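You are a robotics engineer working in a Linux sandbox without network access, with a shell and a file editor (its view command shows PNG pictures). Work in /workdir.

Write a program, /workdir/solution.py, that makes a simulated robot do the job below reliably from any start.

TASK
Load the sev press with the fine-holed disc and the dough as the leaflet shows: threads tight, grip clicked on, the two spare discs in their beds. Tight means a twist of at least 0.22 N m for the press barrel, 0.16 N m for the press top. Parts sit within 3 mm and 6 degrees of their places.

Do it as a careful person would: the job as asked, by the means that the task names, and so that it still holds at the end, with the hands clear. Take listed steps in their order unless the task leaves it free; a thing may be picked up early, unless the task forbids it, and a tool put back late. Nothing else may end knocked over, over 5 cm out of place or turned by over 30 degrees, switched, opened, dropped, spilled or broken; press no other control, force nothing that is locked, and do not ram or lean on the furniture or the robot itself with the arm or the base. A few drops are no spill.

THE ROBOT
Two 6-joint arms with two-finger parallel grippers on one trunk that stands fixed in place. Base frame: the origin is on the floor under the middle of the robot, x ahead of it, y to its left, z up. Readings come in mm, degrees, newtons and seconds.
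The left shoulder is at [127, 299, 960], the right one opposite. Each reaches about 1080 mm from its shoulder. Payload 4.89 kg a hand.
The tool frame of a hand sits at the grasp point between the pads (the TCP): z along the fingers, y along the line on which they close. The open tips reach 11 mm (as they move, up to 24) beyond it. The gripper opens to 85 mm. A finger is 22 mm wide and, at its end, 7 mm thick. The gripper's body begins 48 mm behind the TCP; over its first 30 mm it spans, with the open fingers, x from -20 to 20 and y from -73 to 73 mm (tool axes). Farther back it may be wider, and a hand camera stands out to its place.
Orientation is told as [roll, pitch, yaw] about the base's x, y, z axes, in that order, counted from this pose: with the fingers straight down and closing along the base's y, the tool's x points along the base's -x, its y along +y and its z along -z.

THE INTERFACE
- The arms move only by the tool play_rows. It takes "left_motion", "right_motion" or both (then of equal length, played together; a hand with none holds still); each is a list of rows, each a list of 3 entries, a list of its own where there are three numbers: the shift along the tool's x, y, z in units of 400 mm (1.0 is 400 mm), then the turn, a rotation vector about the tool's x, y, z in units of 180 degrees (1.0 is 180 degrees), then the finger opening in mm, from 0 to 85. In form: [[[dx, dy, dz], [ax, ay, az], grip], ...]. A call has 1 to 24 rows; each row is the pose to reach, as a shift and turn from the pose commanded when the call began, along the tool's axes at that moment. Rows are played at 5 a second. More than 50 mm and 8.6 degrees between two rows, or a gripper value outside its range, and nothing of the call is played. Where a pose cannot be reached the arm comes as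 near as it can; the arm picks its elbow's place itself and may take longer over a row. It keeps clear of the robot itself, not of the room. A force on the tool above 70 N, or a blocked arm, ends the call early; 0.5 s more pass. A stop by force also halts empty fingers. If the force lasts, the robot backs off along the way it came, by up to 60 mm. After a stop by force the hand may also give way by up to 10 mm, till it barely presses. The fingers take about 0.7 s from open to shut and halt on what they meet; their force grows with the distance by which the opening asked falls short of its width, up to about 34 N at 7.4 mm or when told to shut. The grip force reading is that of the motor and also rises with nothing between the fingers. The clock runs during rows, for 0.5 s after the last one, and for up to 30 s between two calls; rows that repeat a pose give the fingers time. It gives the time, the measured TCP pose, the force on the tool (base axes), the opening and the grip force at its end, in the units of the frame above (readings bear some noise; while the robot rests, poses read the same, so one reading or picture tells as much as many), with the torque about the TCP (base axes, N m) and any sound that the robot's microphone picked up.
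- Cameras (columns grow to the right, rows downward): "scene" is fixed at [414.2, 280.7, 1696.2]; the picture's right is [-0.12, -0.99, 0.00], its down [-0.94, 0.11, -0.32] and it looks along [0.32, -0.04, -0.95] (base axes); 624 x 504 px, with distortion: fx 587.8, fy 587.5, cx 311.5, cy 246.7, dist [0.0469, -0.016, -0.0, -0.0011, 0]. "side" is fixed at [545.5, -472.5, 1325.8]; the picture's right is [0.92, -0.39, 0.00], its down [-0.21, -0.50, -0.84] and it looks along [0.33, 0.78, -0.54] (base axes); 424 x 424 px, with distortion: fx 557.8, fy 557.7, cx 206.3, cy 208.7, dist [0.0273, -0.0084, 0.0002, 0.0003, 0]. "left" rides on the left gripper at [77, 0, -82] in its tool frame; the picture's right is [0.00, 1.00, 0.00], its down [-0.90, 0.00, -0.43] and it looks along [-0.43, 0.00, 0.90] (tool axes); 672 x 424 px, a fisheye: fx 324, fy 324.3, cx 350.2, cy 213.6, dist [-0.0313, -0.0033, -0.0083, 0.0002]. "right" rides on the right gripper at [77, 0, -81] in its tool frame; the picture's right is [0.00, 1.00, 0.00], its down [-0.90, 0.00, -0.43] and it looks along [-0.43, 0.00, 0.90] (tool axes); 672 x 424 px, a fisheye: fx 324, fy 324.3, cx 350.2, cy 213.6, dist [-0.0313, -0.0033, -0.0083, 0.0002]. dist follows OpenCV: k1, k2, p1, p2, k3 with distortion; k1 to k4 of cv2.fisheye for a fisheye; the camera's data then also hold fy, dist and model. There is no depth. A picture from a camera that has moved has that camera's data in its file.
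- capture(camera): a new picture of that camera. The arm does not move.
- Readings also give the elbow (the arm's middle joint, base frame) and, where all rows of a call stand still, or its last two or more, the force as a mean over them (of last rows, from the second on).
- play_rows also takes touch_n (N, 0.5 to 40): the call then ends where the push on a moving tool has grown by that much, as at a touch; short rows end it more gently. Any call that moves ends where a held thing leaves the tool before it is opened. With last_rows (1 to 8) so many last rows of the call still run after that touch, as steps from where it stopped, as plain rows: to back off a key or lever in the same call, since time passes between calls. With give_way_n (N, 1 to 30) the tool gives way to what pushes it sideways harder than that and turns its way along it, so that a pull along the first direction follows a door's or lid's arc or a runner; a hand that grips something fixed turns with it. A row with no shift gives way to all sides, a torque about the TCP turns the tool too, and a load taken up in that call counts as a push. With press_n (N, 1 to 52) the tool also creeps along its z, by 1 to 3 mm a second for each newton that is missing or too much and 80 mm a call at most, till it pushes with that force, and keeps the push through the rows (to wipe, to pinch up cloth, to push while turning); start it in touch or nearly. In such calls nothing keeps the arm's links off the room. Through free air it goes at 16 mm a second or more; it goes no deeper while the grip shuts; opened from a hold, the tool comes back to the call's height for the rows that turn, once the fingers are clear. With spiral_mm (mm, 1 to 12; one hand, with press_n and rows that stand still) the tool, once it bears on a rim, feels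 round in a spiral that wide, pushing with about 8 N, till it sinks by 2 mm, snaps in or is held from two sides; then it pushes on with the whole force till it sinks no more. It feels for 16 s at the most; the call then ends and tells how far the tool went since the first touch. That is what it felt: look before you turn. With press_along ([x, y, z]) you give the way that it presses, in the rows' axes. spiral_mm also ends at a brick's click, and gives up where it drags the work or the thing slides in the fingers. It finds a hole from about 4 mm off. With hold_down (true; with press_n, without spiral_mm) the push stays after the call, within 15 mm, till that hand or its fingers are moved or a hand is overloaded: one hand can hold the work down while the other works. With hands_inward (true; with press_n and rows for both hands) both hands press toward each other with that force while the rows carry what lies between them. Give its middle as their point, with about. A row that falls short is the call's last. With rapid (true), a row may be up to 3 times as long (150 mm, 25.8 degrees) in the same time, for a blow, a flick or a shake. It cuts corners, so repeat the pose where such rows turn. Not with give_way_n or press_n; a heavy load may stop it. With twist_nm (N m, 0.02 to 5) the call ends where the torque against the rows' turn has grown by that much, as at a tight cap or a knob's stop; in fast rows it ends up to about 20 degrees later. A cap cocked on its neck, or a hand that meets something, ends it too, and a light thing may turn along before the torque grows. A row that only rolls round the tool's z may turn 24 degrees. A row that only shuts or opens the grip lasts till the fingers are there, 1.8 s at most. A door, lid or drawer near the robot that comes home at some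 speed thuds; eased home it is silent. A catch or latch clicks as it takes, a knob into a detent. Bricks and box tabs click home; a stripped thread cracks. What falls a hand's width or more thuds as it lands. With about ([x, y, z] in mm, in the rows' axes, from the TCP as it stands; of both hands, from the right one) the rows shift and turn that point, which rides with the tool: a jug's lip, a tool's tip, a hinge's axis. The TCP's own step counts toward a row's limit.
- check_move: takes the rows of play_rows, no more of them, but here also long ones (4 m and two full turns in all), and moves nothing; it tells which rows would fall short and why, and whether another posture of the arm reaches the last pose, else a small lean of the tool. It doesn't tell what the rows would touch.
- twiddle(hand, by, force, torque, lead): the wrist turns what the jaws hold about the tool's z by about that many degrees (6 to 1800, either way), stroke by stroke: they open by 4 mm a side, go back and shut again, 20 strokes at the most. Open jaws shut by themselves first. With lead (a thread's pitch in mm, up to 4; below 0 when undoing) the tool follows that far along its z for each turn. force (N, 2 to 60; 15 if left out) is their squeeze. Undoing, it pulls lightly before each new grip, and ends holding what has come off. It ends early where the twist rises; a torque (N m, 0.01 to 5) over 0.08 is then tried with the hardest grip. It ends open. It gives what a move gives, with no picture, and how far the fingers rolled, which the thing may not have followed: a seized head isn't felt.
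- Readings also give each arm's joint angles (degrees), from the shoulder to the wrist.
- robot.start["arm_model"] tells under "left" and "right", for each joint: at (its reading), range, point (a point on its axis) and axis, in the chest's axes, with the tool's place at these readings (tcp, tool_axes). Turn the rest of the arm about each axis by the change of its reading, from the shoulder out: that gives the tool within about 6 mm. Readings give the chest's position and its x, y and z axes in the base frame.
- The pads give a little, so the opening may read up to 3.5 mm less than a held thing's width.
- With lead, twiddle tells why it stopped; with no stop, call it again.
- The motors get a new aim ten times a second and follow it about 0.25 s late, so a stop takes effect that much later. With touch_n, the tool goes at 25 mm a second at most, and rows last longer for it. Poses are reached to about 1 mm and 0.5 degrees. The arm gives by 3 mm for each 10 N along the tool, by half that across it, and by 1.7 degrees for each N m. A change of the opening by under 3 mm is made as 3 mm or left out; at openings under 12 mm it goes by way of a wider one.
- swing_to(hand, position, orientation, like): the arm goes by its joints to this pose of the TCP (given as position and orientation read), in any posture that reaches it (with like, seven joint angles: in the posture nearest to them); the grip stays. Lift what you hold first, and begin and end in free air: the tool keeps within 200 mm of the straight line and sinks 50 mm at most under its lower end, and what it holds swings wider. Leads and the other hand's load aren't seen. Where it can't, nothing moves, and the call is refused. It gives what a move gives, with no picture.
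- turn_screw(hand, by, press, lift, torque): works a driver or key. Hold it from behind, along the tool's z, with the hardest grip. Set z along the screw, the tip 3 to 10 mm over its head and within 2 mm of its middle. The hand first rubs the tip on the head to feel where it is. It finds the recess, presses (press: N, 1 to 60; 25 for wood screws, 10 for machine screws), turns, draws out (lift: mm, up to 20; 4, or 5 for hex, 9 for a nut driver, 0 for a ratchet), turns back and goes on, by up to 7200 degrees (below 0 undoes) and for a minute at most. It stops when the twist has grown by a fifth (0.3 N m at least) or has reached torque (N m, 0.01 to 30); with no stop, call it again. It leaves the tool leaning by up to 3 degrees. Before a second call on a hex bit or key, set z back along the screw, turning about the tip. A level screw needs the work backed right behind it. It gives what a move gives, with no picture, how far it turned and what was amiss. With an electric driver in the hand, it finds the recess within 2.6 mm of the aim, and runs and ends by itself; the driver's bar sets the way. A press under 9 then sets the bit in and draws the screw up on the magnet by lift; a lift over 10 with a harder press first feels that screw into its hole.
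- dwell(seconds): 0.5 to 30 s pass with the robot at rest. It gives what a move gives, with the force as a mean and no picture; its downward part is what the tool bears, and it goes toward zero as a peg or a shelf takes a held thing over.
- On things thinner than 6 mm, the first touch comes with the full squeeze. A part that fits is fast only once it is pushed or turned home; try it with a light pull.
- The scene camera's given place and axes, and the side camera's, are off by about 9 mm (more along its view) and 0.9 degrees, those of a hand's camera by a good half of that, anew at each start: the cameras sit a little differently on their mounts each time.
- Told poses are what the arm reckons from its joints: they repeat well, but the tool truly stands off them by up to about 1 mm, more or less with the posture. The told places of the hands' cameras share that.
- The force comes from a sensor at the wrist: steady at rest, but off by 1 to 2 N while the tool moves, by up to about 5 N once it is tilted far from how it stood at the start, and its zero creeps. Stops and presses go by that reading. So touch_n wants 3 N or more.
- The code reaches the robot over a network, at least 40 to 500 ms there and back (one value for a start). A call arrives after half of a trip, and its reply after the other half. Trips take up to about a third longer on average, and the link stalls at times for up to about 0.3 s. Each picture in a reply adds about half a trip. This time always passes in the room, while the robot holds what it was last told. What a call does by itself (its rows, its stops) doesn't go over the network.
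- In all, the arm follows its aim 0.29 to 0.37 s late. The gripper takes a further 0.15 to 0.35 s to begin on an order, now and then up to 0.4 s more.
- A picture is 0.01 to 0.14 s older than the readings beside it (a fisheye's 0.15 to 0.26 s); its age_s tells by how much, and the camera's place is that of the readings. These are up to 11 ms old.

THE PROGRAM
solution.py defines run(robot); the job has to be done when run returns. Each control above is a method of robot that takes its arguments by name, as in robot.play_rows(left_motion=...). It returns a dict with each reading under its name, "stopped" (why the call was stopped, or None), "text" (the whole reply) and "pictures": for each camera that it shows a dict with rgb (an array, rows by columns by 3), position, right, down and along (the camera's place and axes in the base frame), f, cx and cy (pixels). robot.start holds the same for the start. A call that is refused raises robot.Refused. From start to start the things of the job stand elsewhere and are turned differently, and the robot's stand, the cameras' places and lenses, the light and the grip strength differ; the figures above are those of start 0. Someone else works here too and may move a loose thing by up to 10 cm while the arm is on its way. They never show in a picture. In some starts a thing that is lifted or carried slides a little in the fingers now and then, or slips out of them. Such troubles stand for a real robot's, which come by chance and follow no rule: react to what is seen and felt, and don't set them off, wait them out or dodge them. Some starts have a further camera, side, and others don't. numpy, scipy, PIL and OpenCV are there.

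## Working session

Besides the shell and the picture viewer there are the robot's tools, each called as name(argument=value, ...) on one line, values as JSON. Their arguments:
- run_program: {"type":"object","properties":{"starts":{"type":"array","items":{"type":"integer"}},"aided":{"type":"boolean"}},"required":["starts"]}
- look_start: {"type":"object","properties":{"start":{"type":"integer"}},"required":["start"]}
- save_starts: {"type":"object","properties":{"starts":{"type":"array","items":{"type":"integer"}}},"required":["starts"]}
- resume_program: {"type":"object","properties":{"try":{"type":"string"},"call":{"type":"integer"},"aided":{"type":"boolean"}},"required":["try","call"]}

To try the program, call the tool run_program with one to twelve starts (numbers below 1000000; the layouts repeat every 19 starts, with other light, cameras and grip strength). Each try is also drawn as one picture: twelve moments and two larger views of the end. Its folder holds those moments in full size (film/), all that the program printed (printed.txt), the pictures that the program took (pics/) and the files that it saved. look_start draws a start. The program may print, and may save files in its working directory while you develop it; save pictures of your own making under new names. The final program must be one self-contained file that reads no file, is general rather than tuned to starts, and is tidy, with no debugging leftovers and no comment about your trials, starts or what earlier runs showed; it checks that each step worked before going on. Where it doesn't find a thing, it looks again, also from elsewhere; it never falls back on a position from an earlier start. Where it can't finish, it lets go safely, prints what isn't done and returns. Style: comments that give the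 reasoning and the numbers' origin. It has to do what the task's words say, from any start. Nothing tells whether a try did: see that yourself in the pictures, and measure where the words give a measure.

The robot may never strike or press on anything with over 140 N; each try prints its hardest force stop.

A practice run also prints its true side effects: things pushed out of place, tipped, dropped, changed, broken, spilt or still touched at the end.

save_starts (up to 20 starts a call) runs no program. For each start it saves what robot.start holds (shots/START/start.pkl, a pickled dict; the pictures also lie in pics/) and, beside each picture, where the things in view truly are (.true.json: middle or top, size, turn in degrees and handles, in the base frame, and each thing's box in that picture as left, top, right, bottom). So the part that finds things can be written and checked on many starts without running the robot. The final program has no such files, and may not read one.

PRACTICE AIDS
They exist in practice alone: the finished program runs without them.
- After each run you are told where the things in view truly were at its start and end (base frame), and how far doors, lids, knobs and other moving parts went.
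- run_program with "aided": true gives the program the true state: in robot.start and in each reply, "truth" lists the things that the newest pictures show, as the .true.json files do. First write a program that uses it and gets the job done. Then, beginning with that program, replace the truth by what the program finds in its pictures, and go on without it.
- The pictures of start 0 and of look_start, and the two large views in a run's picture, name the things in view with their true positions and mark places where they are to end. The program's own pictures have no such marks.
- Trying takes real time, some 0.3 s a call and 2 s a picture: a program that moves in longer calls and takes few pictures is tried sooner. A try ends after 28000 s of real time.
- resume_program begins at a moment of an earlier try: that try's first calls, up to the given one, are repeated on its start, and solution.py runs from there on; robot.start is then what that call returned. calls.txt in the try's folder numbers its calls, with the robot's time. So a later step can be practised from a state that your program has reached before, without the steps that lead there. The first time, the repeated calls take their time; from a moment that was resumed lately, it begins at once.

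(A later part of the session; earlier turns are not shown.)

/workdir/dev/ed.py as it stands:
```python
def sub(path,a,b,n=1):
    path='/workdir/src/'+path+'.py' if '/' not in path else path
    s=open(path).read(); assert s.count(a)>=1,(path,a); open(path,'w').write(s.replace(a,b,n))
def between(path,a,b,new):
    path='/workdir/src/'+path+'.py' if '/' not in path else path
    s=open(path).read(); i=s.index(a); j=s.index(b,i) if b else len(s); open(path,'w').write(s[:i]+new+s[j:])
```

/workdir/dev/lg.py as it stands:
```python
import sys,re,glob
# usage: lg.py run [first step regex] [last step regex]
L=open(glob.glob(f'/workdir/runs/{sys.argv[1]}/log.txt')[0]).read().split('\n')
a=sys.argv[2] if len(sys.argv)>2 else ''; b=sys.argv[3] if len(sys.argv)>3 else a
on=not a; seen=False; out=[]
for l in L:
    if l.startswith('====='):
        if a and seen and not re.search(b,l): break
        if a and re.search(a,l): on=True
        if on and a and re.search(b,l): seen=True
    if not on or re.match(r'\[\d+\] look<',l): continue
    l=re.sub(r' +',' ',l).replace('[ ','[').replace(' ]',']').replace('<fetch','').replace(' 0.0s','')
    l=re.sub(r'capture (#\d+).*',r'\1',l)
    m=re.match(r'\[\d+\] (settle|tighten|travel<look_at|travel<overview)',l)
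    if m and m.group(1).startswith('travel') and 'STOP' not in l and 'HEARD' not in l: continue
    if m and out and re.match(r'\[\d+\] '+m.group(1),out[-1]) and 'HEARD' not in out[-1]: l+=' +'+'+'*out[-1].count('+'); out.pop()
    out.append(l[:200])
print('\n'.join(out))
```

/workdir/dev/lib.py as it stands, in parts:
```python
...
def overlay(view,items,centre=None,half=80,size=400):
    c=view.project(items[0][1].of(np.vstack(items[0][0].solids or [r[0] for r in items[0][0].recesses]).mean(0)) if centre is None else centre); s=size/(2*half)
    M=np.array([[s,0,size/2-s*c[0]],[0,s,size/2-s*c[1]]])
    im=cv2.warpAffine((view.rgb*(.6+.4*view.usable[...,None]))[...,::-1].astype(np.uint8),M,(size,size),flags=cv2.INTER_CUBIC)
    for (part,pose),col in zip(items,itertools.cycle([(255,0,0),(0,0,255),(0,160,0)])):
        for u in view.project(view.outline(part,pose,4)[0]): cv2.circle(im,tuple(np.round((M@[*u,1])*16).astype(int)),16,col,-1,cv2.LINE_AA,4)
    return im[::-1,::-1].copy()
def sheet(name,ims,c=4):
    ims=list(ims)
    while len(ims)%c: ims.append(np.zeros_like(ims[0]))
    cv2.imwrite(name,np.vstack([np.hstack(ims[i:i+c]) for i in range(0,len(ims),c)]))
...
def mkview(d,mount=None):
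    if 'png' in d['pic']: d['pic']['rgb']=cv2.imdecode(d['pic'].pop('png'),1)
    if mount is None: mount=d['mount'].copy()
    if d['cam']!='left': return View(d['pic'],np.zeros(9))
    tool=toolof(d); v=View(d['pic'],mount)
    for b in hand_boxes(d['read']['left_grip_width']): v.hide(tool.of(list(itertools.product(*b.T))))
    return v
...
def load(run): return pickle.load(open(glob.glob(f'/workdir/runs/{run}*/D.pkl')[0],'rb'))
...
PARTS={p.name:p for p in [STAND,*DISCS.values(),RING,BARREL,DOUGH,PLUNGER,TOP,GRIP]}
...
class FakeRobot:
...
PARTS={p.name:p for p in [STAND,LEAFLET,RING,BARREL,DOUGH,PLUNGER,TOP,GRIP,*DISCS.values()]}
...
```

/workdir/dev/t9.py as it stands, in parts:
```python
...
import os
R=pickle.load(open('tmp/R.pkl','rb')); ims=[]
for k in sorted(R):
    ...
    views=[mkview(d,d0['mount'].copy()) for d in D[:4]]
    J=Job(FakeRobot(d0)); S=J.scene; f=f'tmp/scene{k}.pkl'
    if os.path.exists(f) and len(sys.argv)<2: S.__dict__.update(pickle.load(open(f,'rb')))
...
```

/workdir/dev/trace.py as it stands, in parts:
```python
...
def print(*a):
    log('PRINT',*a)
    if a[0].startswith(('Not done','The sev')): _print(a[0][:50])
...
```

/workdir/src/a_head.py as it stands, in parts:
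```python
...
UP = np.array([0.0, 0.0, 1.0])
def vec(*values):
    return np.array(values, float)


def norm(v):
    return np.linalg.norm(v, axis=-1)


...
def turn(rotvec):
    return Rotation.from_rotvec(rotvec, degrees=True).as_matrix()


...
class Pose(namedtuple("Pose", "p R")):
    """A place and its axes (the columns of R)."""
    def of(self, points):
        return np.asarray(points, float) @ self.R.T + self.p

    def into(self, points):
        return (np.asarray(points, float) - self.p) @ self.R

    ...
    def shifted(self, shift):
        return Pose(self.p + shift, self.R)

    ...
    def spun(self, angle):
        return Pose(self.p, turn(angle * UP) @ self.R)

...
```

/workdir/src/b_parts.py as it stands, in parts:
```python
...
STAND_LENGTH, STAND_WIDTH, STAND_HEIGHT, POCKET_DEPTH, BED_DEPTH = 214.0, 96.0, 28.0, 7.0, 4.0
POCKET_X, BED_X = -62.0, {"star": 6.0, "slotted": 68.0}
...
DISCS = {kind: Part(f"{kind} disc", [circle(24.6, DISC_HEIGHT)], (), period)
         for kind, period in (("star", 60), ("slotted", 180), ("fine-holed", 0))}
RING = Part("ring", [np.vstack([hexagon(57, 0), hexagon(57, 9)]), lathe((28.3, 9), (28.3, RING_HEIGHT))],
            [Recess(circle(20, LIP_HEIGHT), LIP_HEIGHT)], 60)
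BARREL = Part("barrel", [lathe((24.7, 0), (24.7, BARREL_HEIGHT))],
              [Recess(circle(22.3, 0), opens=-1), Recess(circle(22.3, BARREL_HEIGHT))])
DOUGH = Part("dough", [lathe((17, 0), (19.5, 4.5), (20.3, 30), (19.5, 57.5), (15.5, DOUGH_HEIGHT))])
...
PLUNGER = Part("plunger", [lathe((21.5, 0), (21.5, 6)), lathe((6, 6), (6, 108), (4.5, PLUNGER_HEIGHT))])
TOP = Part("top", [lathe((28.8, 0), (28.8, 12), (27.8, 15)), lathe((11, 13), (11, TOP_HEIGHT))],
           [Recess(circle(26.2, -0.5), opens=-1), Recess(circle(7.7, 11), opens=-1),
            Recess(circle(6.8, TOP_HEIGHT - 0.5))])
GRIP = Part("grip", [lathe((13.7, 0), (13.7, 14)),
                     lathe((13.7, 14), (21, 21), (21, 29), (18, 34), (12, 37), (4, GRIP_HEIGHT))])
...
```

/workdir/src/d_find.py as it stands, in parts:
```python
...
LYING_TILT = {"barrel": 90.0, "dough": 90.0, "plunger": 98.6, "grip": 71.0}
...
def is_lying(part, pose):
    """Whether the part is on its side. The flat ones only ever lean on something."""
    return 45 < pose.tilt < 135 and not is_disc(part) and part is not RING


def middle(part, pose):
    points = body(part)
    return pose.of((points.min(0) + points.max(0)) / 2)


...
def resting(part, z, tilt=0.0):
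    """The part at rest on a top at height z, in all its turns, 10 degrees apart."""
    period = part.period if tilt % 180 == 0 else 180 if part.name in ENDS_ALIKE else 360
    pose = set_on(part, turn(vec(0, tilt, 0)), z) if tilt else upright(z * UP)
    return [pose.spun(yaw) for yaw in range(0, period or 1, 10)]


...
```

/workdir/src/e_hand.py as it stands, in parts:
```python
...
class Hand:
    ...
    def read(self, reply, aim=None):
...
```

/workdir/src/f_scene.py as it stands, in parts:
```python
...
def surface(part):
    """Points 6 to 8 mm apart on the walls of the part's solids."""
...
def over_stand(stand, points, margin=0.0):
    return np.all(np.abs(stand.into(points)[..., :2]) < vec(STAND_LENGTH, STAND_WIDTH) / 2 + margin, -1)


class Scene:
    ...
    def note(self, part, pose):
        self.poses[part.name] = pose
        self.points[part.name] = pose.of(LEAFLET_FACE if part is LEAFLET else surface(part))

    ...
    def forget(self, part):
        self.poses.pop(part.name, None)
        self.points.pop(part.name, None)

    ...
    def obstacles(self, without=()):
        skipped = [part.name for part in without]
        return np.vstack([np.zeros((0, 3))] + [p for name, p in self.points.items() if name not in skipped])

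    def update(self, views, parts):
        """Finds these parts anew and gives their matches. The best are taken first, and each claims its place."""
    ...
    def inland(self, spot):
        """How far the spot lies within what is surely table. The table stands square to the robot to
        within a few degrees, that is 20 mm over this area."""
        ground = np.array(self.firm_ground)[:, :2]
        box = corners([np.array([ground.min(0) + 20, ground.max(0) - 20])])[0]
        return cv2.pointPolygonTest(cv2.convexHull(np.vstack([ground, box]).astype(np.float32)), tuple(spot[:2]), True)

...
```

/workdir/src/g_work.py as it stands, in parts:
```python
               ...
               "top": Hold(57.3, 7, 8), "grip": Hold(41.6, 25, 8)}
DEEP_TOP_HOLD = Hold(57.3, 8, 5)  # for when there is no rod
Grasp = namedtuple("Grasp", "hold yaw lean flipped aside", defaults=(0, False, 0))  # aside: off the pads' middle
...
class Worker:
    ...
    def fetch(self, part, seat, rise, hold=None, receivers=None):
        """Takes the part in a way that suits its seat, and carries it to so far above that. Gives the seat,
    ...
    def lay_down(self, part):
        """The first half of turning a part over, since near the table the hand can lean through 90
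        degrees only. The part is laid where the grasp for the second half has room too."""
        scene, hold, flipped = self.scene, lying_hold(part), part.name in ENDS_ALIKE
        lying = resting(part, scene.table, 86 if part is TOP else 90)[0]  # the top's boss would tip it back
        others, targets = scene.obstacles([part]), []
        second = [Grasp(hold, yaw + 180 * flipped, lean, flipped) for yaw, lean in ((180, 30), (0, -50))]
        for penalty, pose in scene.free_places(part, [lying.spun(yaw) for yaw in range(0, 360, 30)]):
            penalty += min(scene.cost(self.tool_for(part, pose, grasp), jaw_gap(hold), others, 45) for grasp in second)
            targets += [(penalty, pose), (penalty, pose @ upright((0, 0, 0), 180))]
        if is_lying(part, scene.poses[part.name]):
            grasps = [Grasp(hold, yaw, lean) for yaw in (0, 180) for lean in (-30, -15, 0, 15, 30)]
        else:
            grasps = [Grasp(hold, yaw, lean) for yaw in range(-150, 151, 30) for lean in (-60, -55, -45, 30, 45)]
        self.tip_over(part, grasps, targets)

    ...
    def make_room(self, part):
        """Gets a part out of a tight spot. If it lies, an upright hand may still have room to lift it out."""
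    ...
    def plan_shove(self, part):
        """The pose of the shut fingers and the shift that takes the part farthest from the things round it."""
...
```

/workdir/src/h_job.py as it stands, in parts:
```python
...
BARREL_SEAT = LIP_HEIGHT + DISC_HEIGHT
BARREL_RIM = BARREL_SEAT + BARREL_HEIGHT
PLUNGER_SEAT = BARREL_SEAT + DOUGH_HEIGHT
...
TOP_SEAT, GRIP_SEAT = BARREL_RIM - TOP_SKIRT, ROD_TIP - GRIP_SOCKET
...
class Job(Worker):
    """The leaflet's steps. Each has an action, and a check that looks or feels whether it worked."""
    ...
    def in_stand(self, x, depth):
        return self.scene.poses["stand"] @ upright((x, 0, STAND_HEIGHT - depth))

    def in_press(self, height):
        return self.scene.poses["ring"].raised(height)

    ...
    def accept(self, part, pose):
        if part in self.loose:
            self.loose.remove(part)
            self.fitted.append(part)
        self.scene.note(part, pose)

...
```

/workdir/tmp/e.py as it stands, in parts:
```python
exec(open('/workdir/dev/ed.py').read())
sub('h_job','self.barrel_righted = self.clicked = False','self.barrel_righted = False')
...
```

run_program(starts=[64,67,69,70,71,72,73,74], aided=true)

```text
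start 64: the program ran to its end; ended at 1032 s after 526 calls; force stops 0; side effects: none; picture: runs/078_start64/film.png
truly, at the start (base frame, mm): sev press stand middle [894.0, 318.0, 754.0], turned 93.0 degrees; six-sided ring middle [741.0, 500.0, 749.0], turned 25.0 degrees; fine-holed disc middle [698.0, 235.0, 761.0], turned -87.0 degrees; potato dough roll middle [625.0, 247.0, 770.0], turned -2.0 degrees; plunger middle [901.0, 485.0, 795.0], turned 129.0 degrees; star disc middle [702.0, 157.0, 761.0], turned -87.0 degrees; slotted disc middle [694.0, 313.0, 761.0], turned -87.0 degrees; press barrel middle [622.0, 520.0, 765.0], turned -98.0 degrees; press top middle [715.0, 402.0, 753.0], turned -132.0 degrees; wooden palm grip middle [674.0, 68.0, 759.0], turned -28.0 degrees; disc board middle [698.0, 235.0, 750.0], turned -87.0 degrees
truly, at the end (base frame, mm): sev press stand middle [895.0, 318.0, 754.0], turned 93.0 degrees; six-sided ring middle [898.0, 257.0, 770.0], turned 29.0 degrees; fine-holed disc middle [898.0, 257.0, 766.0], turned -99.0 degrees; potato dough roll middle [897.0, 257.0, 797.0], turned -7.0 degrees; plunger middle [898.0, 257.0, 882.0], turned 119.0 degrees; star disc middle [895.0, 326.0, 765.0], turned -87.0 degrees; slotted disc middle [891.0, 388.0, 765.0], turned -87.0 degrees; press barrel middle [898.0, 257.0, 820.0], turned -20.0 degrees; press top middle [898.0, 257.0, 874.0], turned -171.0 degrees; wooden palm grip middle [898.0, 257.0, 943.0], turned -36.0 degrees; disc board middle [698.0, 235.0, 750.0], turned -87.0 degrees
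The sev press is loaded.

start 67: the program ran to its end; ended at 1030 s after 491 calls; force stops 0; side effects: none; picture: runs/078_start67/film.png
truly, at the start (base frame, mm): sev press stand middle [824.0, 243.0, 754.0], turned 90.0 degrees; six-sided ring middle [672.0, 350.0, 749.0], turned 179.0 degrees; fine-holed disc middle [720.0, 199.0, 761.0], turned -86.0 degrees; potato dough roll middle [633.0, 247.0, 770.0], turned 113.0 degrees; plunger middle [861.0, 408.0, 795.0], turned -59.0 degrees; star disc middle [725.0, 121.0, 761.0], turned -86.0 degrees; slotted disc middle [714.0, 277.0, 761.0], turned -86.0 degrees; press barrel middle [756.0, 449.0, 765.0], turned -26.0 degrees; press top middle [648.0, 437.0, 753.0], turned 88.0 degrees; wooden palm grip middle [683.0, 18.0, 759.0], turned -40.0 degrees; disc board middle [720.0, 199.0, 750.0], turned -86.0 degrees; steel saucer middle [857.0, 50.0, 745.0], turned 180.0 degrees; folded blue t-shirt middle [825.0, -178.0, 771.0], turned -89.0 degrees; folded blue t-shirt middle [823.0, -175.0, 750.0], turned -91.0 degrees
truly, at the end (base frame, mm): sev press stand middle [824.0, 243.0, 754.0], turned 90.0 degrees; six-sided ring middle [825.0, 182.0, 770.0], turned -154.0 degrees; fine-holed disc middle [825.0, 181.0, 766.0], turned -100.0 degrees; potato dough roll middle [824.0, 182.0, 797.0], turned 93.0 degrees; plunger middle [825.0, 182.0, 882.0], turned -68.0 degrees; star disc middle [824.0, 249.0, 765.0], turned -90.0 degrees; slotted disc middle [825.0, 312.0, 765.0], turned -93.0 degrees; press barrel middle [825.0, 182.0, 820.0], turned -20.0 degrees; press top middle [825.0, 182.0, 874.0], turned 78.0 degrees; wooden palm grip middle [825.0, 182.0, 943.0], turned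 -50.0 degrees; disc board middle [720.0, 199.0, 750.0], turned -86.0 degrees
The sev press is loaded.

start 69: the program ran to its end; ended at 1066 s after 543 calls; force stops 0; side effects: none; picture: runs/078_start69/film.png
truly, at the start (base frame, mm): sev press stand middle [881.0, 284.0, 754.0], turned -93.0 degrees; six-sided ring middle [660.0, 390.0, 749.0], turned -175.0 degrees; fine-holed disc middle [769.0, 309.0, 761.0], turned -92.0 degrees; potato dough roll middle [654.0, 198.0, 770.0], turned -146.0 degrees; plunger middle [626.0, 513.0, 795.0], turned 138.0 degrees; star disc middle [767.0, 231.0, 761.0], turned -92.0 degrees; slotted disc middle [771.0, 387.0, 761.0], turned -92.0 degrees; press barrel middle [720.0, 542.0, 765.0], turned -74.0 degrees; press top middle [875.0, 471.0, 753.0], turned 93.0 degrees; wooden palm grip middle [672.0, 65.0, 759.0], turned 84.0 degrees; folded blue t-shirt middle [825.0, -128.0, 771.0], turned -89.0 degrees; folded blue t-shirt middle [823.0, -125.0, 750.0], turned -91.0 degrees; disc board middle [769.0, 309.0, 750.0], turned -92.0 degrees; steel saucer middle [857.0, 100.0, 745.0], turned 180.0 degrees
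truly, at the end (base frame, mm): sev press stand middle [880.0, 284.0, 754.0], turned -91.0 degrees; six-sided ring middle [881.0, 344.0, 770.0], turned -155.0 degrees; fine-holed disc middle [881.0, 344.0, 766.0], turned -163.0 degrees; potato dough roll middle [882.0, 345.0, 797.0], turned -133.0 degrees; plunger middle [881.0, 345.0, 882.0], turned 143.0 degrees; star disc middle [880.0, 277.0, 765.0], turned -91.0 degrees; slotted disc middle [879.0, 215.0, 765.0], turned -91.0 degrees; press barrel middle [881.0, 344.0, 820.0], turned -167.0 degrees; press top middle [881.0, 344.0, 874.0], turned 97.0 degrees; wooden palm grip middle [881.0, 345.0, 943.0], turned 94.0 degrees; disc board middle [769.0, 309.0, 750.0], turned -92.0 degrees
The sev press is loaded.

start 70: the program ran to its end; ended at 852 s after 434 calls; force stops 0; side effects: none; picture: runs/078_start70/film.png
truly, at the start (base frame, mm): sev press stand middle [830.0, 294.0, 754.0], turned -78.0 degrees; six-sided ring middle [643.0, 391.0, 749.0], turned 160.0 degrees; fine-holed disc middle [684.0, 175.0, 761.0], turned -98.0 degrees; potato dough roll middle [927.0, 100.0, 770.0], turned -9.0 degrees; plunger middle [923.0, 481.0, 795.0], turned 155.0 degrees; star disc middle [673.0, 98.0, 761.0], turned -98.0 degrees; slotted disc middle [694.0, 253.0, 761.0], turned -98.0 degrees; press barrel middle [735.0, 486.0, 792.0], turned -163.0 degrees; press top middle [833.0, 495.0, 753.0], turned -142.0 degrees; wooden palm grip middle [766.0, 136.0, 759.0], turned 78.0 degrees; disc board middle [684.0, 175.0, 750.0], turned -98.0 degrees
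truly, at the end (base frame, mm): sev press stand middle [830.0, 294.0, 754.0], turned -78.0 degrees; six-sided ring middle [817.0, 354.0, 770.0], turned 158.0 degrees; fine-holed disc middle [817.0, 353.0, 766.0], turned -179.0 degrees; potato dough roll middle [816.0, 352.0, 797.0], turned -1.0 degrees; plunger middle [818.0, 354.0, 882.0], turned 152.0 degrees; star disc middle [832.0, 287.0, 765.0], turned 161.0 degrees; slotted disc middle [845.0, 226.0, 765.0], turned -79.0 degrees; press barrel middle [817.0, 354.0, 820.0], turned -175.0 degrees; press top middle [817.0, 354.0, 874.0], turned -144.0 degrees; wooden palm grip middle [818.0, 354.0, 943.0], turned 80.0 degrees; disc board middle [684.0, 175.0, 750.0], turned -98.0 degrees
The sev press is loaded.

start 71: the program ran to its end; ended at 1098 s after 533 calls; force stops 0; side effects: none; picture: runs/078_start71/film.png
truly, at the start (base frame, mm): sev press stand middle [851.0, 235.0, 754.0], turned 69.0 degrees; six-sided ring middle [620.0, 306.0, 749.0], turned 145.0 degrees; fine-holed disc middle [685.0, 139.0, 761.0], turned -80.0 degrees; potato dough roll middle [638.0, -17.0, 770.0], turned -103.0 degrees; plunger middle [660.0, 417.0, 795.0], turned -87.0 degrees; star disc middle [698.0, 62.0, 761.0], turned -80.0 degrees; slotted disc middle [672.0, 216.0, 761.0], turned -80.0 degrees; press barrel middle [768.0, 431.0, 765.0], turned 169.0 degrees; press top middle [914.0, 440.0, 753.0], turned -155.0 degrees; wooden palm grip middle [766.0, 13.0, 759.0], turned -9.0 degrees; disc board middle [685.0, 139.0, 750.0], turned -80.0 degrees; folded blue t-shirt middle [825.0, -178.0, 771.0], turned -89.0 degrees; folded blue t-shirt middle [823.0, -175.0, 750.0],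 turned -91.0 degrees
truly, at the end (base frame, mm): sev press stand middle [853.0, 308.0, 754.0], turned 69.0 degrees; six-sided ring middle [831.0, 251.0, 770.0], turned 125.0 degrees; fine-holed disc middle [831.0, 252.0, 766.0], turned -1.0 degrees; potato dough roll middle [831.0, 250.0, 797.0], turned -12.0 degrees; plunger middle [832.0, 250.0, 882.0], turned -74.0 degrees; star disc middle [856.0, 315.0, 765.0], turned 9.0 degrees; slotted disc middle [880.0, 372.0, 765.0], turned -108.0 degrees; press barrel middle [831.0, 251.0, 820.0], turned 3.0 degrees; press top middle [831.0, 251.0, 874.0], turned 149.0 degrees; wooden palm grip middle [832.0, 250.0, 943.0], turned 0.0 degrees; disc board middle [685.0, 139.0, 750.0], turned -80.0 degrees
The sev press is loaded.

start 72: the program ran to its end; ended at 1183 s after 511 calls; force stops 0; side effects: none; picture: runs/078_start72/film.png
truly, at the start (base frame, mm): sev press stand middle [857.0, 229.0, 754.0], turned -94.0 degrees; six-sided ring middle [697.0, 379.0, 749.0], turned -63.0 degrees; fine-holed disc middle [747.0, 173.0, 761.0], turned -90.0 degrees; potato dough roll middle [987.0, 20.0, 770.0], turned 157.0 degrees; plunger middle [973.0, 351.0, 795.0], turned 99.0 degrees; star disc middle [747.0, 95.0, 761.0], turned -90.0 degrees; slotted disc middle [747.0, 251.0, 761.0], turned -90.0 degrees; press barrel middle [948.0, 445.0, 765.0], turned -44.0 degrees; press top middle [795.0, 399.0, 753.0], turned -22.0 degrees; wooden palm grip middle [687.0, -14.0, 759.0], turned 103.0 degrees; disc board middle [747.0, 173.0, 750.0], turned -90.0 degrees
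truly, at the end (base frame, mm): sev press stand middle [857.0, 229.0, 754.0], turned -94.0 degrees; six-sided ring middle [861.0, 290.0, 770.0], turned -38.0 degrees; fine-holed disc middle [862.0, 290.0, 766.0], turned -91.0 degrees; potato dough roll middle [862.0, 290.0, 797.0], turned -172.0 degrees; plunger middle [999.0, 334.0, 771.0], turned 97.0 degrees; star disc middle [856.0, 223.0, 765.0], turned -93.0 degrees; slotted disc middle [852.0, 160.0, 765.0], turned -93.0 degrees; press barrel middle [861.0, 290.0, 820.0], turned -69.0 degrees; press top middle [795.0, 399.0, 753.0], turned -22.0 degrees; wooden palm grip middle [687.0, -14.0, 759.0], turned 103.0 degrees; disc board middle [747.0, 173.0, 750.0], turned -90.0 degrees
Not done: plunger into the barrel; plunger down on

start 73: the program ran to its end; ended at 918 s after 460 calls; force stops 0; side effects: none; picture: runs/078_start73/film.png
truly, at the start (base frame, mm): sev press stand middle [801.0, 234.0, 754.0], turned -95.0 degrees; six-sided ring middle [659.0, 370.0, 749.0], turned -93.0 degrees; fine-holed disc middle [679.0, 178.0, 761.0], turned -91.0 degrees; potato dough roll middle [808.0, 4.0, 770.0], turned -85.0 degrees; plunger middle [889.0, 506.0, 795.0], turned 48.0 degrees; star disc middle [678.0, 100.0, 761.0], turned -91.0 degrees; slotted disc middle [680.0, 256.0, 761.0], turned -91.0 degrees; press barrel middle [763.0, 495.0, 765.0], turned -61.0 degrees; press top middle [800.0, 401.0, 753.0], turned -51.0 degrees; wooden palm grip middle [767.0, 70.0, 759.0], turned -27.0 degrees; disc board middle [679.0, 178.0, 750.0], turned -91.0 degrees; steel saucer middle [857.0, 50.0, 745.0], turned 180.0 degrees; folded blue t-shirt middle [825.0, -178.0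, 771.0], turned -89.0 degrees; folded blue t-shirt middle [823.0, -175.0, 750.0], turned -91.0 degrees
truly, at the end (base frame, mm): sev press stand middle [802.0, 234.0, 754.0], turned -95.0 degrees; six-sided ring middle [807.0, 295.0, 770.0], turned -99.0 degrees; fine-holed disc middle [807.0, 294.0, 766.0], turned -90.0 degrees; potato dough roll middle [807.0, 294.0, 797.0], turned -73.0 degrees; plunger middle [807.0, 295.0, 882.0], turned 52.0 degrees; star disc middle [801.0, 226.0, 765.0], turned -96.0 degrees; slotted disc middle [795.0, 165.0, 765.0], turned -96.0 degrees; press barrel middle [807.0, 295.0, 820.0], turned -28.0 degrees; press top middle [807.0, 295.0, 874.0], turned 23.0 degrees; wooden palm grip middle [807.0, 295.0, 943.0], turned -72.0 degrees; disc board middle [679.0, 178.0, 750.0], turned -91.0 degrees
The sev press is loaded.

start 74: the program ran to its end; ended at 1389 s after 602 calls; force stops 0; side effects: none; picture: runs/078_start74/film.png
truly, at the start (base frame, mm): sev press stand middle [850.0, 221.0, 754.0], turned -90.0 degrees; six-sided ring middle [716.0, 338.0, 749.0], turned -56.0 degrees; fine-holed disc middle [747.0, 171.0, 761.0], turned -91.0 degrees; potato dough roll middle [740.0, 13.0, 770.0], turned -41.0 degrees; plunger middle [958.0, 138.0, 795.0], turned 86.0 degrees; star disc middle [745.0, 93.0, 761.0], turned -91.0 degrees; slotted disc middle [748.0, 249.0, 761.0], turned -91.0 degrees; press barrel middle [709.0, 462.0, 765.0], turned 90.0 degrees; press top middle [834.0, 414.0, 753.0], turned 165.0 degrees; wooden palm grip middle [677.0, 214.0, 759.0], turned 170.0 degrees; disc board middle [747.0, 171.0, 750.0], turned -91.0 degrees; folded blue t-shirt middle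 [875.0, -178.0, 771.0], turned -89.0 degrees; folded blue t-shirt middle [873.0, -175.0, 750.0], turned -91.0 degrees; steel saucer middle [907.0, 50.0, 745.0], turned 180.0 degrees
truly, at the end (base frame, mm): sev press stand middle [850.0, 220.0, 754.0], turned -91.0 degrees; six-sided ring middle [850.0, 281.0, 770.0], turned -34.0 degrees; fine-holed disc middle [851.0, 282.0, 766.0], turned -86.0 degrees; potato dough roll middle [851.0, 282.0, 797.0], turned 63.0 degrees; plunger middle [851.0, 281.0, 882.0], turned 105.0 degrees; star disc middle [851.0, 214.0, 765.0], turned -33.0 degrees; slotted disc middle [850.0, 151.0, 765.0], turned -90.0 degrees; press barrel middle [850.0, 281.0, 820.0], turned -142.0 degrees; press top middle [850.0, 281.0, 874.0], turned 175.0 degrees; wooden palm grip middle [851.0, 281.0, 943.0], turned 179.0 degrees; disc board middle [747.0, 171.0, 750.0], turned -91.0 degrees
The sev press is loaded.
```

```bash
cd /workdir; cp -r src old/src6; python3 dev/ev.py 078_start{64,67,69,70,71,72,73,74} | cut -c1-170 | uniq -c | sed 's/^ *1 //'
```

```text
# 078_start64
==  barrel into the ring t=258
  177 > look_closely barrel [620.8 520.3 763.5] -> (0.95 <[628.2 571.9 763.5] y-98.1 t90.0>) 14.3s
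  206 ! the hand did not arrive (stopped in row 7 (left hand): the h
  235 > look_closely top [714.8 400.5 751.8] -> (0.90 <[714.9 400.5 738.8] y2.3 t0.0>) 8.3s
# 078_start67
==  barrel into the ring t=242
  145 ! the hand did not arrive (stopped in row 6 (left hand): the h
  149 TRUE press barrel [750, 412, 765] -114.0 90 [737, 793]
  173 > look_closely barrel [750.2 412.7 764.3] -> (0.92 <[798. 391. 764.3] y155.6 t90.0>) 14.4s
# 078_start69
==  barrel into the ring t=237
  194 SLID barrel [2. 0.1 2.8] [0. 2.9 -0.]
# 078_start70
# 078_start71
==  finding the stand t=2
  36 ! the views of the stand disagree
==  barrel into the ring t=338
  188 SLID barrel [0. -0.5 -1.9] [0. 0. 0.]
==  dough into the barrel t=638
  338 ! the jaws did not get hold of the dough
==  top over the rod t=805
  417 SLID top [1. -0.2 2.5] [-0. 2.2 0.]
# 078_start72
==  barrel into the ring t=259
  197 SLID barrel [-0.3 0.3 -2.2] [-0. 0. -0.]
==  dough into the barrel t=568
  295 SLID dough [0.6 0.1 -2.2] [0. 3.9 0.]
==  plunger into the barrel t=614
  311 ! the hand did not arrive (stopped in row 14 (left hand): the 
  315 TRUE plunger [999, 334, 771] 97.0 79 [736, 806]
  315 TRUE sev press leaflet [1130, 257, 873] -91.0 0 [740, 1005]
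  340 > look_closely plunger [939.8 333.3 955.8] -> (0.70 <[946.1 330.8 760.9] y4.3 t79.4>) 21.7s
  340 ! there is no room to take the plunger
  340 ! the plunger cannot be freed
  367 > look_closely plunger [939.8 333.3 955.8] -> (0.67 <[946.2 330.8 760.5] y4.5 t79.1>) 21.7s
  367 ! there is no room to take the plunger
  367 ! the plunger cannot be freed
  394 > look_closely plunger [939.8 333.3 955.8] -> (0.68 <[946. 330.9 760.5] y4.4 t79.2>) 20.8s
  394 ! there is no room to take the plunger
  394 ! the plunger cannot be freed
  422 > look_closely plunger [939.8 333.3 955.8] -> (0.68 <[946.2 330.9 760.4] y4.4 t79.1>) 22.2s
  422 ! there is no room to take the plunger
  422 ! the plunger cannot be freed
  450 > look_closely plunger [939.8 333.3 955.8] -> (0.67 <[946. 331. 761.1] y4.5 t79.2>) 22.3s
  450 ! there is no room to take the plunger
  450 ! the plunger cannot be freed
  477 > look_closely plunger [939.8 333.3 955.8] -> (0.71 <[946. 330.9 760.5] y4.4 t79.3>) 21.1s
  477 ! there is no room to take the plunger
  477 ! the plunger cannot be freed
  504 > look_closely plunger [939.8 333.3 955.8] -> (0.68 <[945.9 330.8 761.] y4.4 t79.4>) 21.3s
  504 ! there is no room to take the plunger
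  504 ! the plunger cannot be freed
  511 ! plunger into the barrel; plunger down onto the dough; top ov
# 078_start73
==  barrel into the ring t=236
  151 SLID barrel [-0. 0.2 -2.2] [0. -0. 0.]
  191 SLID barrel [-1. -0. -1.7] [0. -0. -0.]
# 078_start74
==  barrel into the ring t=321
  221 ! the hand did not arrive (stopped in row 5 (left hand): the h
  225 TRUE press barrel [730, 404, 765] -56.0 90 [740, 791]
  249 > look_closely barrel [730. 402.9 764.7] -> (0.96 <[773.5 432. 764.7] y-146.2 t90.0>) 14.3s
  260 SLID barrel [-0.3 -0.1 -1.9] [0. 0. -0.]
==  dough into the barrel t=882
  412 ! the jaws did not get hold of the dough
```

```bash
cd /workdir && python3 dev/lg.py 078_start72 "plunger into" | grep -v "travel<look_from\|^ [a-z]\|\] #" | cut -c1-170 | head -60
```

```text
===== plunger into the barrel t=614
 > plan plunger [124] [18] 22 [7] -> (G(0,10,0,0) <[861. 290.7 869.6] y6.5 t0.0>) 0.3s
 > locate [1] plunger <[973.5 352.1 739.8] y-0.0 t0.0> -> (<[973.6 351.8 739.8] y-0.0 t0.0> 0.81)
[306] take [971.3 352.1 892.9] [-0.1 -9.8 0.1] F [0. 0.3 -0.2] T 0.03 w 33.6 0.1 
[307] take [972.4 351.7 855.2] [-0.1 -9.8 0.1] F [-0.5 0.3 0.] T 0.03 w 33.6 0.0 
[308] take [971.9 351.9 851.2] [-0.1 -9.8 0.1] F [0. 0.3 -0.1] T 0.02 w 33.6 0.1 
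[309] open_to<grip [971.9 351.8 851.1] [0. -9.8 0.] F [0.1 0.1 -0.2] T 0.01 w 11.9 24.7 
[310] lift<take [971.8 351.8 863.4] [-0.1 -9.8 0.1] F [-0.3 0.2 -2.1] T 0.01 w 11.9 23.6 
[311] travel<carry [898.3 311.5 1012.1] [0. -10.1 4.] F [0.5 0.4 -0.1] T 0.02 w 3.1 0.1 HEARD thud STOP stopped in row 14 (left hand): the held thing left the tool; the c
PRINT plunger into the barrel: the hand did not arrive (stopped in row 14 (left hand): the held thing left the tool; the commanded pose is now the measured one)
[312] open_to<release [898.3 311.6 1012.1] [0. -10.1 3.9] F [0.2 0.7 -0.1] T 0.02 w 17.1 0.0 
 TRUE plunger [999.0, 334.0, 771.0] 97.0 79 [736.0, 806.0]
 TRUE sev press leaflet [1130.0, 257.0, 873.0] -91.0 0 [740.0, 1005.0]
 > fit [2] plunger <[849. 284.7 841.6] y-93.5 t0.0> -> (<[847.9 285.9 842.8] y-93.5 t0.0> 0.17)
 > locate [2] stand <[857.2 228.8 739.8] y-93.5 t0.0> -> (<[857.6 230. 739.8] y-93.6 t0.0> 1.00)
PRINT plunger into the barrel: the plunger is not in its place
 > locate [4] stand <[857.2 228.8 739.8] y-93.5 t0.0> -> (<[857.8 230. 739.8] y-93.6 t0.0> 0.99) 0.1s
 > update [4] [3] -> grip 1.00 top 1.00 4.4s
 > look_closely plunger [939.8 333.3 955.8] -> (0.70 <[946.1 330.8 760.9] y4.3 t79.4>) 21.7s
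PRINT plunger into the barrel: there is no room to take the plunger
PRINT plunger into the barrel: the plunger cannot be freed
 > fit [2] plunger <[847.5 287.7 837.1] y-93.5 t0.0> -> (<[845.6 289.3 839.9] y-93.5 t0.0> 0.25)
 > locate [2] stand <[857.2 228.8 739.8] y-93.5 t0.0> -> (<[857.6 230.2 739.8] y-93.6 t0.0> 0.99)
PRINT plunger into the barrel: the plunger is not in its place
 > locate [4] stand <[857.2 228.8 739.8] y-93.5 t0.0> -> (<[857.7 230.1 739.8] y-93.6 t0.0> 0.98) 0.1s
 > update [4] [3] -> top 1.00 grip 1.00 4.4s
 > look_closely plunger [939.8 333.3 955.8] -> (0.67 <[946.2 330.8 760.5] y4.5 t79.1>) 21.7s
PRINT plunger into the barrel: there is no room to take the plunger
PRINT plunger into the barrel: the plunger cannot be freed
 > fit [2] plunger <[849. 284.7 840.1] y-93.5 t0.0> -> (<[848.7 284.4 842.8] y-93.5 t0.0> 0.19)
 > locate [2] stand <[857.2 228.8 739.8] y-93.5 t0.0> -> (<[857.5 230.3 739.8] y-93.6 t0.0> 1.00)
PRINT plunger into the barrel: the plunger is not in its place
 > locate [4] stand <[857.2 228.8 739.8] y-93.5 t0.0> -> (<[857.9 230.1 739.8] y-93.6 t0.0> 0.99) 0.1s
 > update [4] [3] -> grip 1.00 top 1.00 4.4s
 > look_closely plunger [939.8 333.3 955.8] -> (0.68 <[946. 330.9 760.5] y4.4 t79.2>) 20.8s
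PRINT plunger into the barrel: there is no room to take the plunger
PRINT plunger into the barrel: the plunger cannot be freed
 > fit [2] plunger <[849. 284.7 841.6] y-93.5 t0.0> -> (<[847.8 285.9 841.9] y-93.5 t0.0> 0.19)
 > locate [2] stand <[857.2 228.8 739.8] y-93.5 t0.0> -> (<[857.5 230.3 739.8] y-93.7 t0.0> 1.00) 0.1s
PRINT plunger into the barrel: the plunger is not in its place
 > locate [4] stand <[857.2 228.8 739.8] y-93.5 t0.0> -> (<[857.9 230.1 739.8] y-93.6 t0.0> 0.99) 0.1s
 > update [4] [3] -> top 1.00 grip 1.00 4.4s
 > look_closely plunger [939.8 333.3 955.8] -> (0.68 <[946.2 330.9 760.4] y4.4 t79.1>) 22.2s
PRINT plunger into the barrel: there is no room to take the plunger
PRINT plunger into the barrel: the plunger cannot be freed
 > fit [2] plunger <[847.5 287.7 837.1] y-93.5 t0.0> -> (<[845.4 289.3 842.] y-93.5 t0.0> 0.25)
 > locate [2] stand <[857.2 228.8 739.8] y-93.5 t0.0> -> (<[857.6 230.1 739.8] y-93.6 t0.0> 1.00) 0.1s
PRINT plunger into the barrel: the plunger is not in its place
 > locate [4] stand <[857.2 228.8 739.8] y-93.5 t0.0> -> (<[857.8 230. 739.8] y-93.6 t0.0> 0.99) 0.1s
 > update [4] [3] -> top 1.00 grip 0.99 4.4s
 > look_closely plunger [939.8 333.3 955.8] -> (0.67 <[946. 331. 761.1] y4.5 t79.2>) 22.3s
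PRINT plunger into the barrel: there is no room to take the plunger
PRINT plunger into the barrel: the plunger cannot be freed
 > fit [2] plunger <[847.5 287.7 837.1] y-93.5 t0.0> -> (<[845.6 288.6 837.6] y-93.5 t0.0> 0.21)
 > locate [2] stand <[857.2 228.8 739.8] y-93.5 t0.0> -> (<[857.5 230.1 739.8] y-93.6 t0.0> 1.00) 0.1s
PRINT plunger into the barrel: the plunger is not in its place
 > locate [4] stand <[857.2 228.8 739.8] y-93.5 t0.0> -> (<[857.8 230. 739.8] y-93.6 t0.0> 1.00) 0.1s
 > update [4] [3] -> top 1.00 grip 0.99 4.7s
 > look_closely plunger [939.8 333.3 955.8] -> (0.71 <[946. 330.9 760.5] y4.4 t79.3>) 21.1s
PRINT plunger into the barrel: there is no room to take the plunger
```

```bash
cd /workdir && cat > tmp/q.py <<'E'
exec(open('dev/lib.py').read())
D=load('078_start72'); V=[d for d in D if 320<d['n']<=340]
print([d['n'] for d in V],[d['read']['left_position'] for d in V])
P=Pose(*[d for d in D if d['n']>340 and 'plunger' in d['poses']][0]['poses']['plunger']) if any(d['n']>340 and 'plunger' in d['poses'] for d in D) else Pose(vec(946.1,330.8,760.9),turn(4.3*UP)@turn(vec(0,79.4,0)))
sheet('tmp/v.png',[overlay(mkview(d),[(PLUNGER,P)],half=110,size=400) for d in V[-4:]],4)
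E
python3 tmp/q.py; for f in runs/0[4-7]*/log.txt; do grep -q DROP $f || awk -v f=$f '/^=====/{s=$2" "$3} /held thing left/ && /^\[/{print substr(f,6,11), s, $2, $3,$4,$5,$6}' $f; done | sed 's/\[ /[/' | cut -c1-90
```

```text
[321, 324, 327, 330, 333, 336, 340] [[700.1, 400.2, 1039.6], [699.9, 100.5, 1039.9], [870.0, 130.3, 1040.0], [879.5, 400.5, 1039.7], [939.3, 333.5, 950.2], [939.4, 333.5, 949.8], [939.3, 333.5, 949.9]]
052_start22 plunger into travel<carry [897.5 294.8 1001.1]
052_start30 ring into travel<carry [820.7 340.7 818.2] [
052_start30 dough into grip<take [806.4 20.8 802.3] [
052_start30 dough into lower_to<insert [936.1 324.3 914.1] [
052_start31 barrel into travel<carry [750. 499.7 857.4] [
052_start31 barrel into travel<carry [781.5 507.4 862.3] [
052_start31 barrel into travel<carry [875.1 470.4 882.5] [
061_start28 dough 1 pinch<grip [772.5 40.9 794.3] [
061_start28 dough 2 pinch<grip [773.4 41.2 794.4] [
061_start28 dough 3 pinch<grip [772.2 40.2 794.2] [0.
061_start28 dough 3 pinch<grip [772.4 40.2 793.8] [0.
061_start28 dough 4 pinch<grip [774.3 41.2 794. ]
061_start29 dough 0 pinch<grip [633.5 247.7 794.3] [
067_start39 barrel into travel<carry [773.4 489.3 853.1] [
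067_start39 plunger into travel<carry [928.8 372.6 946.2] [
067_start41 top over travel<carry [851. 339.6 981.8] [-0.3
067_start41 top over lift<insert [855.8 216.1 905. ]
068_start42 barrel into travel<carry [728. 381.5 892.8] [0.4
068_start43 ring into travel<carry [851.8 303.3 818.5] [
068_start43 barrel into travel<carry [790.1 385.5 893.8] [0.3
068_start44 barrel into travel<carry [811.1 439.1 850.1] [
068_start44 top over travel<carry [813.9 439.2 889.8] [
068_start45 grip onto travel<carry [674.2 68.8 958.5] [
068_start47 plunger into travel<carry [894.7 429. 927.8] [
078_start64 barrel into travel<carry [714.1 401.8 882.4] [-0.1
078_start67 barrel into travel<carry [738.2 456.3 854.2] [
078_start72 plunger into travel<carry [898.3 311.5 1012.1]
078_start74 barrel into travel<carry [711.6 378.2 853.9] [
078_start74 dough into mean_squeeze<pinch [739.3 11.9 795.4] [
078_start74 dough into mean_squeeze<pinch [739.4 11.8 795.5] [0.
```

View /workdir/tmp/v.png

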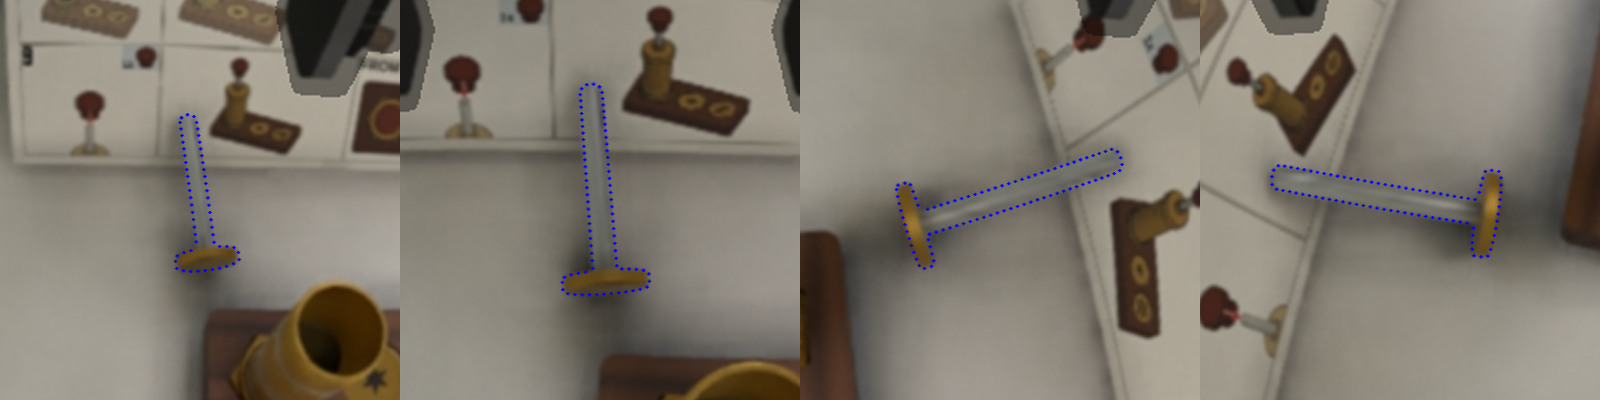

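```bash
cd /workdir && cat > dev/t10.py <<'E'
# offline: can a fallen part be fetched? usage: t10.py part tilt seed count
exec(open('dev/lib.py').read())
import time,collections
R=pickle.load(open('tmp/R.pkl','rb')); part=PARTS[sys.argv[1]]; tilt=float(sys.argv[2]); rng=np.random.default_rng(int(sys.argv[3]))
d0=[x for x in pickle.load(open(R[0],'rb'))][5]; C=collections.Counter()
ORDER=[(BARREL,BARREL_SEAT,BARREL_SEAT+6,25),(DOUGH,BARREL_SEAT,BARREL_RIM-25,45),(PLUNGER,PLUNGER_SEAT,BARREL_RIM-2,22),(TOP,TOP_SEAT,TOP_SEAT+6,86),(GRIP,GRIP_SEAT,GRIP_SEAT,28)]
for i in range(int(sys.argv[4])):
    k=i%19; J=Job(FakeRobot(d0)); S=J.scene; S.__dict__.update(pickle.load(open(f'tmp/scene{k}.pkl','rb')))
    if part.name not in S.poses: continue
    for d in DISCS.values(): S.forget(d)
    J.accept(RING,J.in_stand(POCKET_X,POCKET_DEPTH))
    for p,h,seat,rise in ORDER:
        if p is part: break
        J.accept(p,J.in_press(h))
    a,b=middle(part,S.poses[part.name]),S.poses['ring'].p; tree=cKDTree(S.obstacles([part]))
    while True:
        spot=a+(b-a)*rng.random()+rng.normal(0,50,3); pose=resting(part,S.table,tilt)[0].spun(rng.random()*360); pose=pose.shifted((spot-middle(part,pose))*(1,1,0))
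        pts=pose.of(surface(part))
        if S.inland(spot)>-10 and tree.query(pts)[0].min()>3 and not over_stand(S.poses['stand'],pts).any() and S.poses['leaflet'].into(pts)[:,1].max()<5: break
    S.note(part,pose); out=[]; last=[pose]
    def take(p,g): out.append('%d/%d/%d'%(g.hold.height,g.yaw,g.lean))
    def put(t):
        if is_lying(part,t) and part is not TOP:
            r=resting(part,S.table,LYING_TILT[part.name])[0].spun(t.heading); t=r.shifted((middle(part,t)-middle(part,r))*(1,1,0))
        S.note(part,t); last[0]=t
    def shove(p): tool,sh=J.plan_shove(p); out.append('shove%.0f'%norm(sh)); last[0]=last[0].shifted(sh); S.note(p,last[0])
    def find(p): S.note(p,last[0]); return last[0]
    J.take,J.put_down,J.shove,J.find,J.carry=take,put,shove,find,lambda *a:None
    res='gave up'; t0=time.time()
    for n in range(4):
        try: J.fetch(part,J.in_press(seat),rise); res='ok%d'%n; break
        except NoRoom:
            try: J.make_room(part)
            except Trouble: res='stuck'; break
    C[res]+=1
    if res not in('ok0','ok1'): print(k,res,spot[:2].round(),'head',round(pose.heading),'press',b[:2].round(),' '.join(out),'%.0fs'%(time.time()-t0),flush=True)
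print(sys.argv[1:3],dict(C))
E
(time python3 dev/t10.py plunger 98.6 1 57 > tmp/o1 2>&1 &  (python3 dev/t10.py dough 90 1 38; python3 dev/t10.py grip 71 1 38) > tmp/o2 2>&1; wait) 2>&1 | grep real; cat tmp/o1 tmp/o2
```

```text
real	2m54.934s
1 ok2 [842. 425.] head -14 press [832. 356.] shove56 62/0/30 62/180/30 97/0/0 7s
6 ok3 [921. 363.] head -61 press [858. 301.] shove26 shove26 62/180/-30 62/180/30 97/0/0 8s
15 ok2 [957. 275.] head -96 press [861. 291.] shove56 62/180/0 62/180/30 97/20/0 4s
17 stuck [921. 146.] head 69 press [850. 283.] shove56 4s
18 stuck [1003.  216.] head -26 press [897. 302.]  2s
0 ok3 [822. 339.] head 58 press [868. 285.] shove41 shove56 62/0/0 62/180/30 97/0/0 9s
1 ok2 [894. 427.] head -30 press [832. 356.] shove56 62/0/0 62/180/30 97/0/0 5s
15 ok2 [943. 269.] head 82 press [861. 291.] shove56 62/180/0 62/180/30 97/20/0 5s
18 stuck [1006.  295.] head -88 press [897. 302.]  1s
13 ok2 [861. 458.] head -157 press [817. 355.] shove56 62/180/0 62/180/30 97/0/0 5s
16 stuck [830. 370.] head -161 press [807. 294.] shove26 5s
['plunger', '98.6'] {'ok0': 20, 'ok2': 5, 'ok1': 26, 'ok3': 2, 'stuck': 4}
0 ok2 [919. 174.] head 109 press [868. 285.] shove56 33/0/0 33/0/30 42/0/0 6s
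4 stuck [949. 169.] head -96 press [884. 289.]  2s
5 stuck [939. 190.] head -103 press [874. 292.] shove56 shove26 6s
['dough', '90'] {'ok2': 1, 'ok1': 6, 'ok0': 29, 'stuck': 2}
2 ok2 [748. 264.] head -68 press [813. 341.] shove56 25/180/0 25/180/30 25/20/0 7s
17 stuck [927. 287.] head -165 press [850. 283.]  2s
['grip', '71'] {'ok1': 12, 'ok0': 24, 'ok2': 1, 'stuck': 1}
```

```bash
cd /workdir && cat > tmp/p.py <<'E'
exec(open('dev/ed.py').read())
sub('g_work','''            grasps = [Grasp(hold, yaw, lean) for yaw in (0, 180) for lean in (-30, -15, 0, 15, 30)]
''','''            grasps = [Grasp(hold._replace(height=height), yaw, lean) for yaw in (0, 180) for lean in range(-48, 49, 8)
                      for height in (hold.height, *OTHER_LYING_HEIGHTS.get(part.name, ()))]
''')
sub('g_work','''DEEP_TOP_HOLD =''','''OTHER_LYING_HEIGHTS = {"barrel": (40, 88, 17), "dough": (15, 45), "plunger": (42, 24, 85)}  # for tight spots
DEEP_TOP_HOLD =''')
E
python3 tmp/p.py
(time python3 dev/t10.py plunger 98.6 1 95 > tmp/o1 2>&1 &  (python3 dev/t10.py dough 90 1 38; python3 dev/t10.py top 180 1 38; python3 dev/t10.py top 0 1 57; python3 dev/t10.py barrel 90 1 38) > tmp/o2 2>&1; wait) 2>&1 | grep real; cat tmp/o1 tmp/o2
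```

```text
real	4m31.718s
1 ok2 [842. 425.] head -14 press [832. 356.] shove56 24/0/0 62/180/30 97/0/0 7s
18 stuck [1003.  216.] head -26 press [897. 302.]  2s
18 stuck [1006.  295.] head -88 press [897. 302.]  1s
18 stuck [1022.  278.] head -64 press [897. 302.]  2s
['plunger', '98.6'] {'ok0': 34, 'ok2': 1, 'ok1': 57, 'stuck': 3}
4 stuck [949. 169.] head -96 press [884. 289.]  2s
5 stuck [939. 190.] head -103 press [874. 292.] shove56 shove26 6s
['dough', '90'] {'ok1': 7, 'ok0': 29, 'stuck': 2}
8 ok2 [907. 324.] head -12 press [823. 285.] shove56 shove26 7/-90/45 7/180/30 12/20/0 6s
['top', '180'] {'ok0': 37, 'ok2': 1}
['top', '0'] {'ok0': 57}
['barrel', '90'] {'ok0': 35, 'ok1': 1}
```

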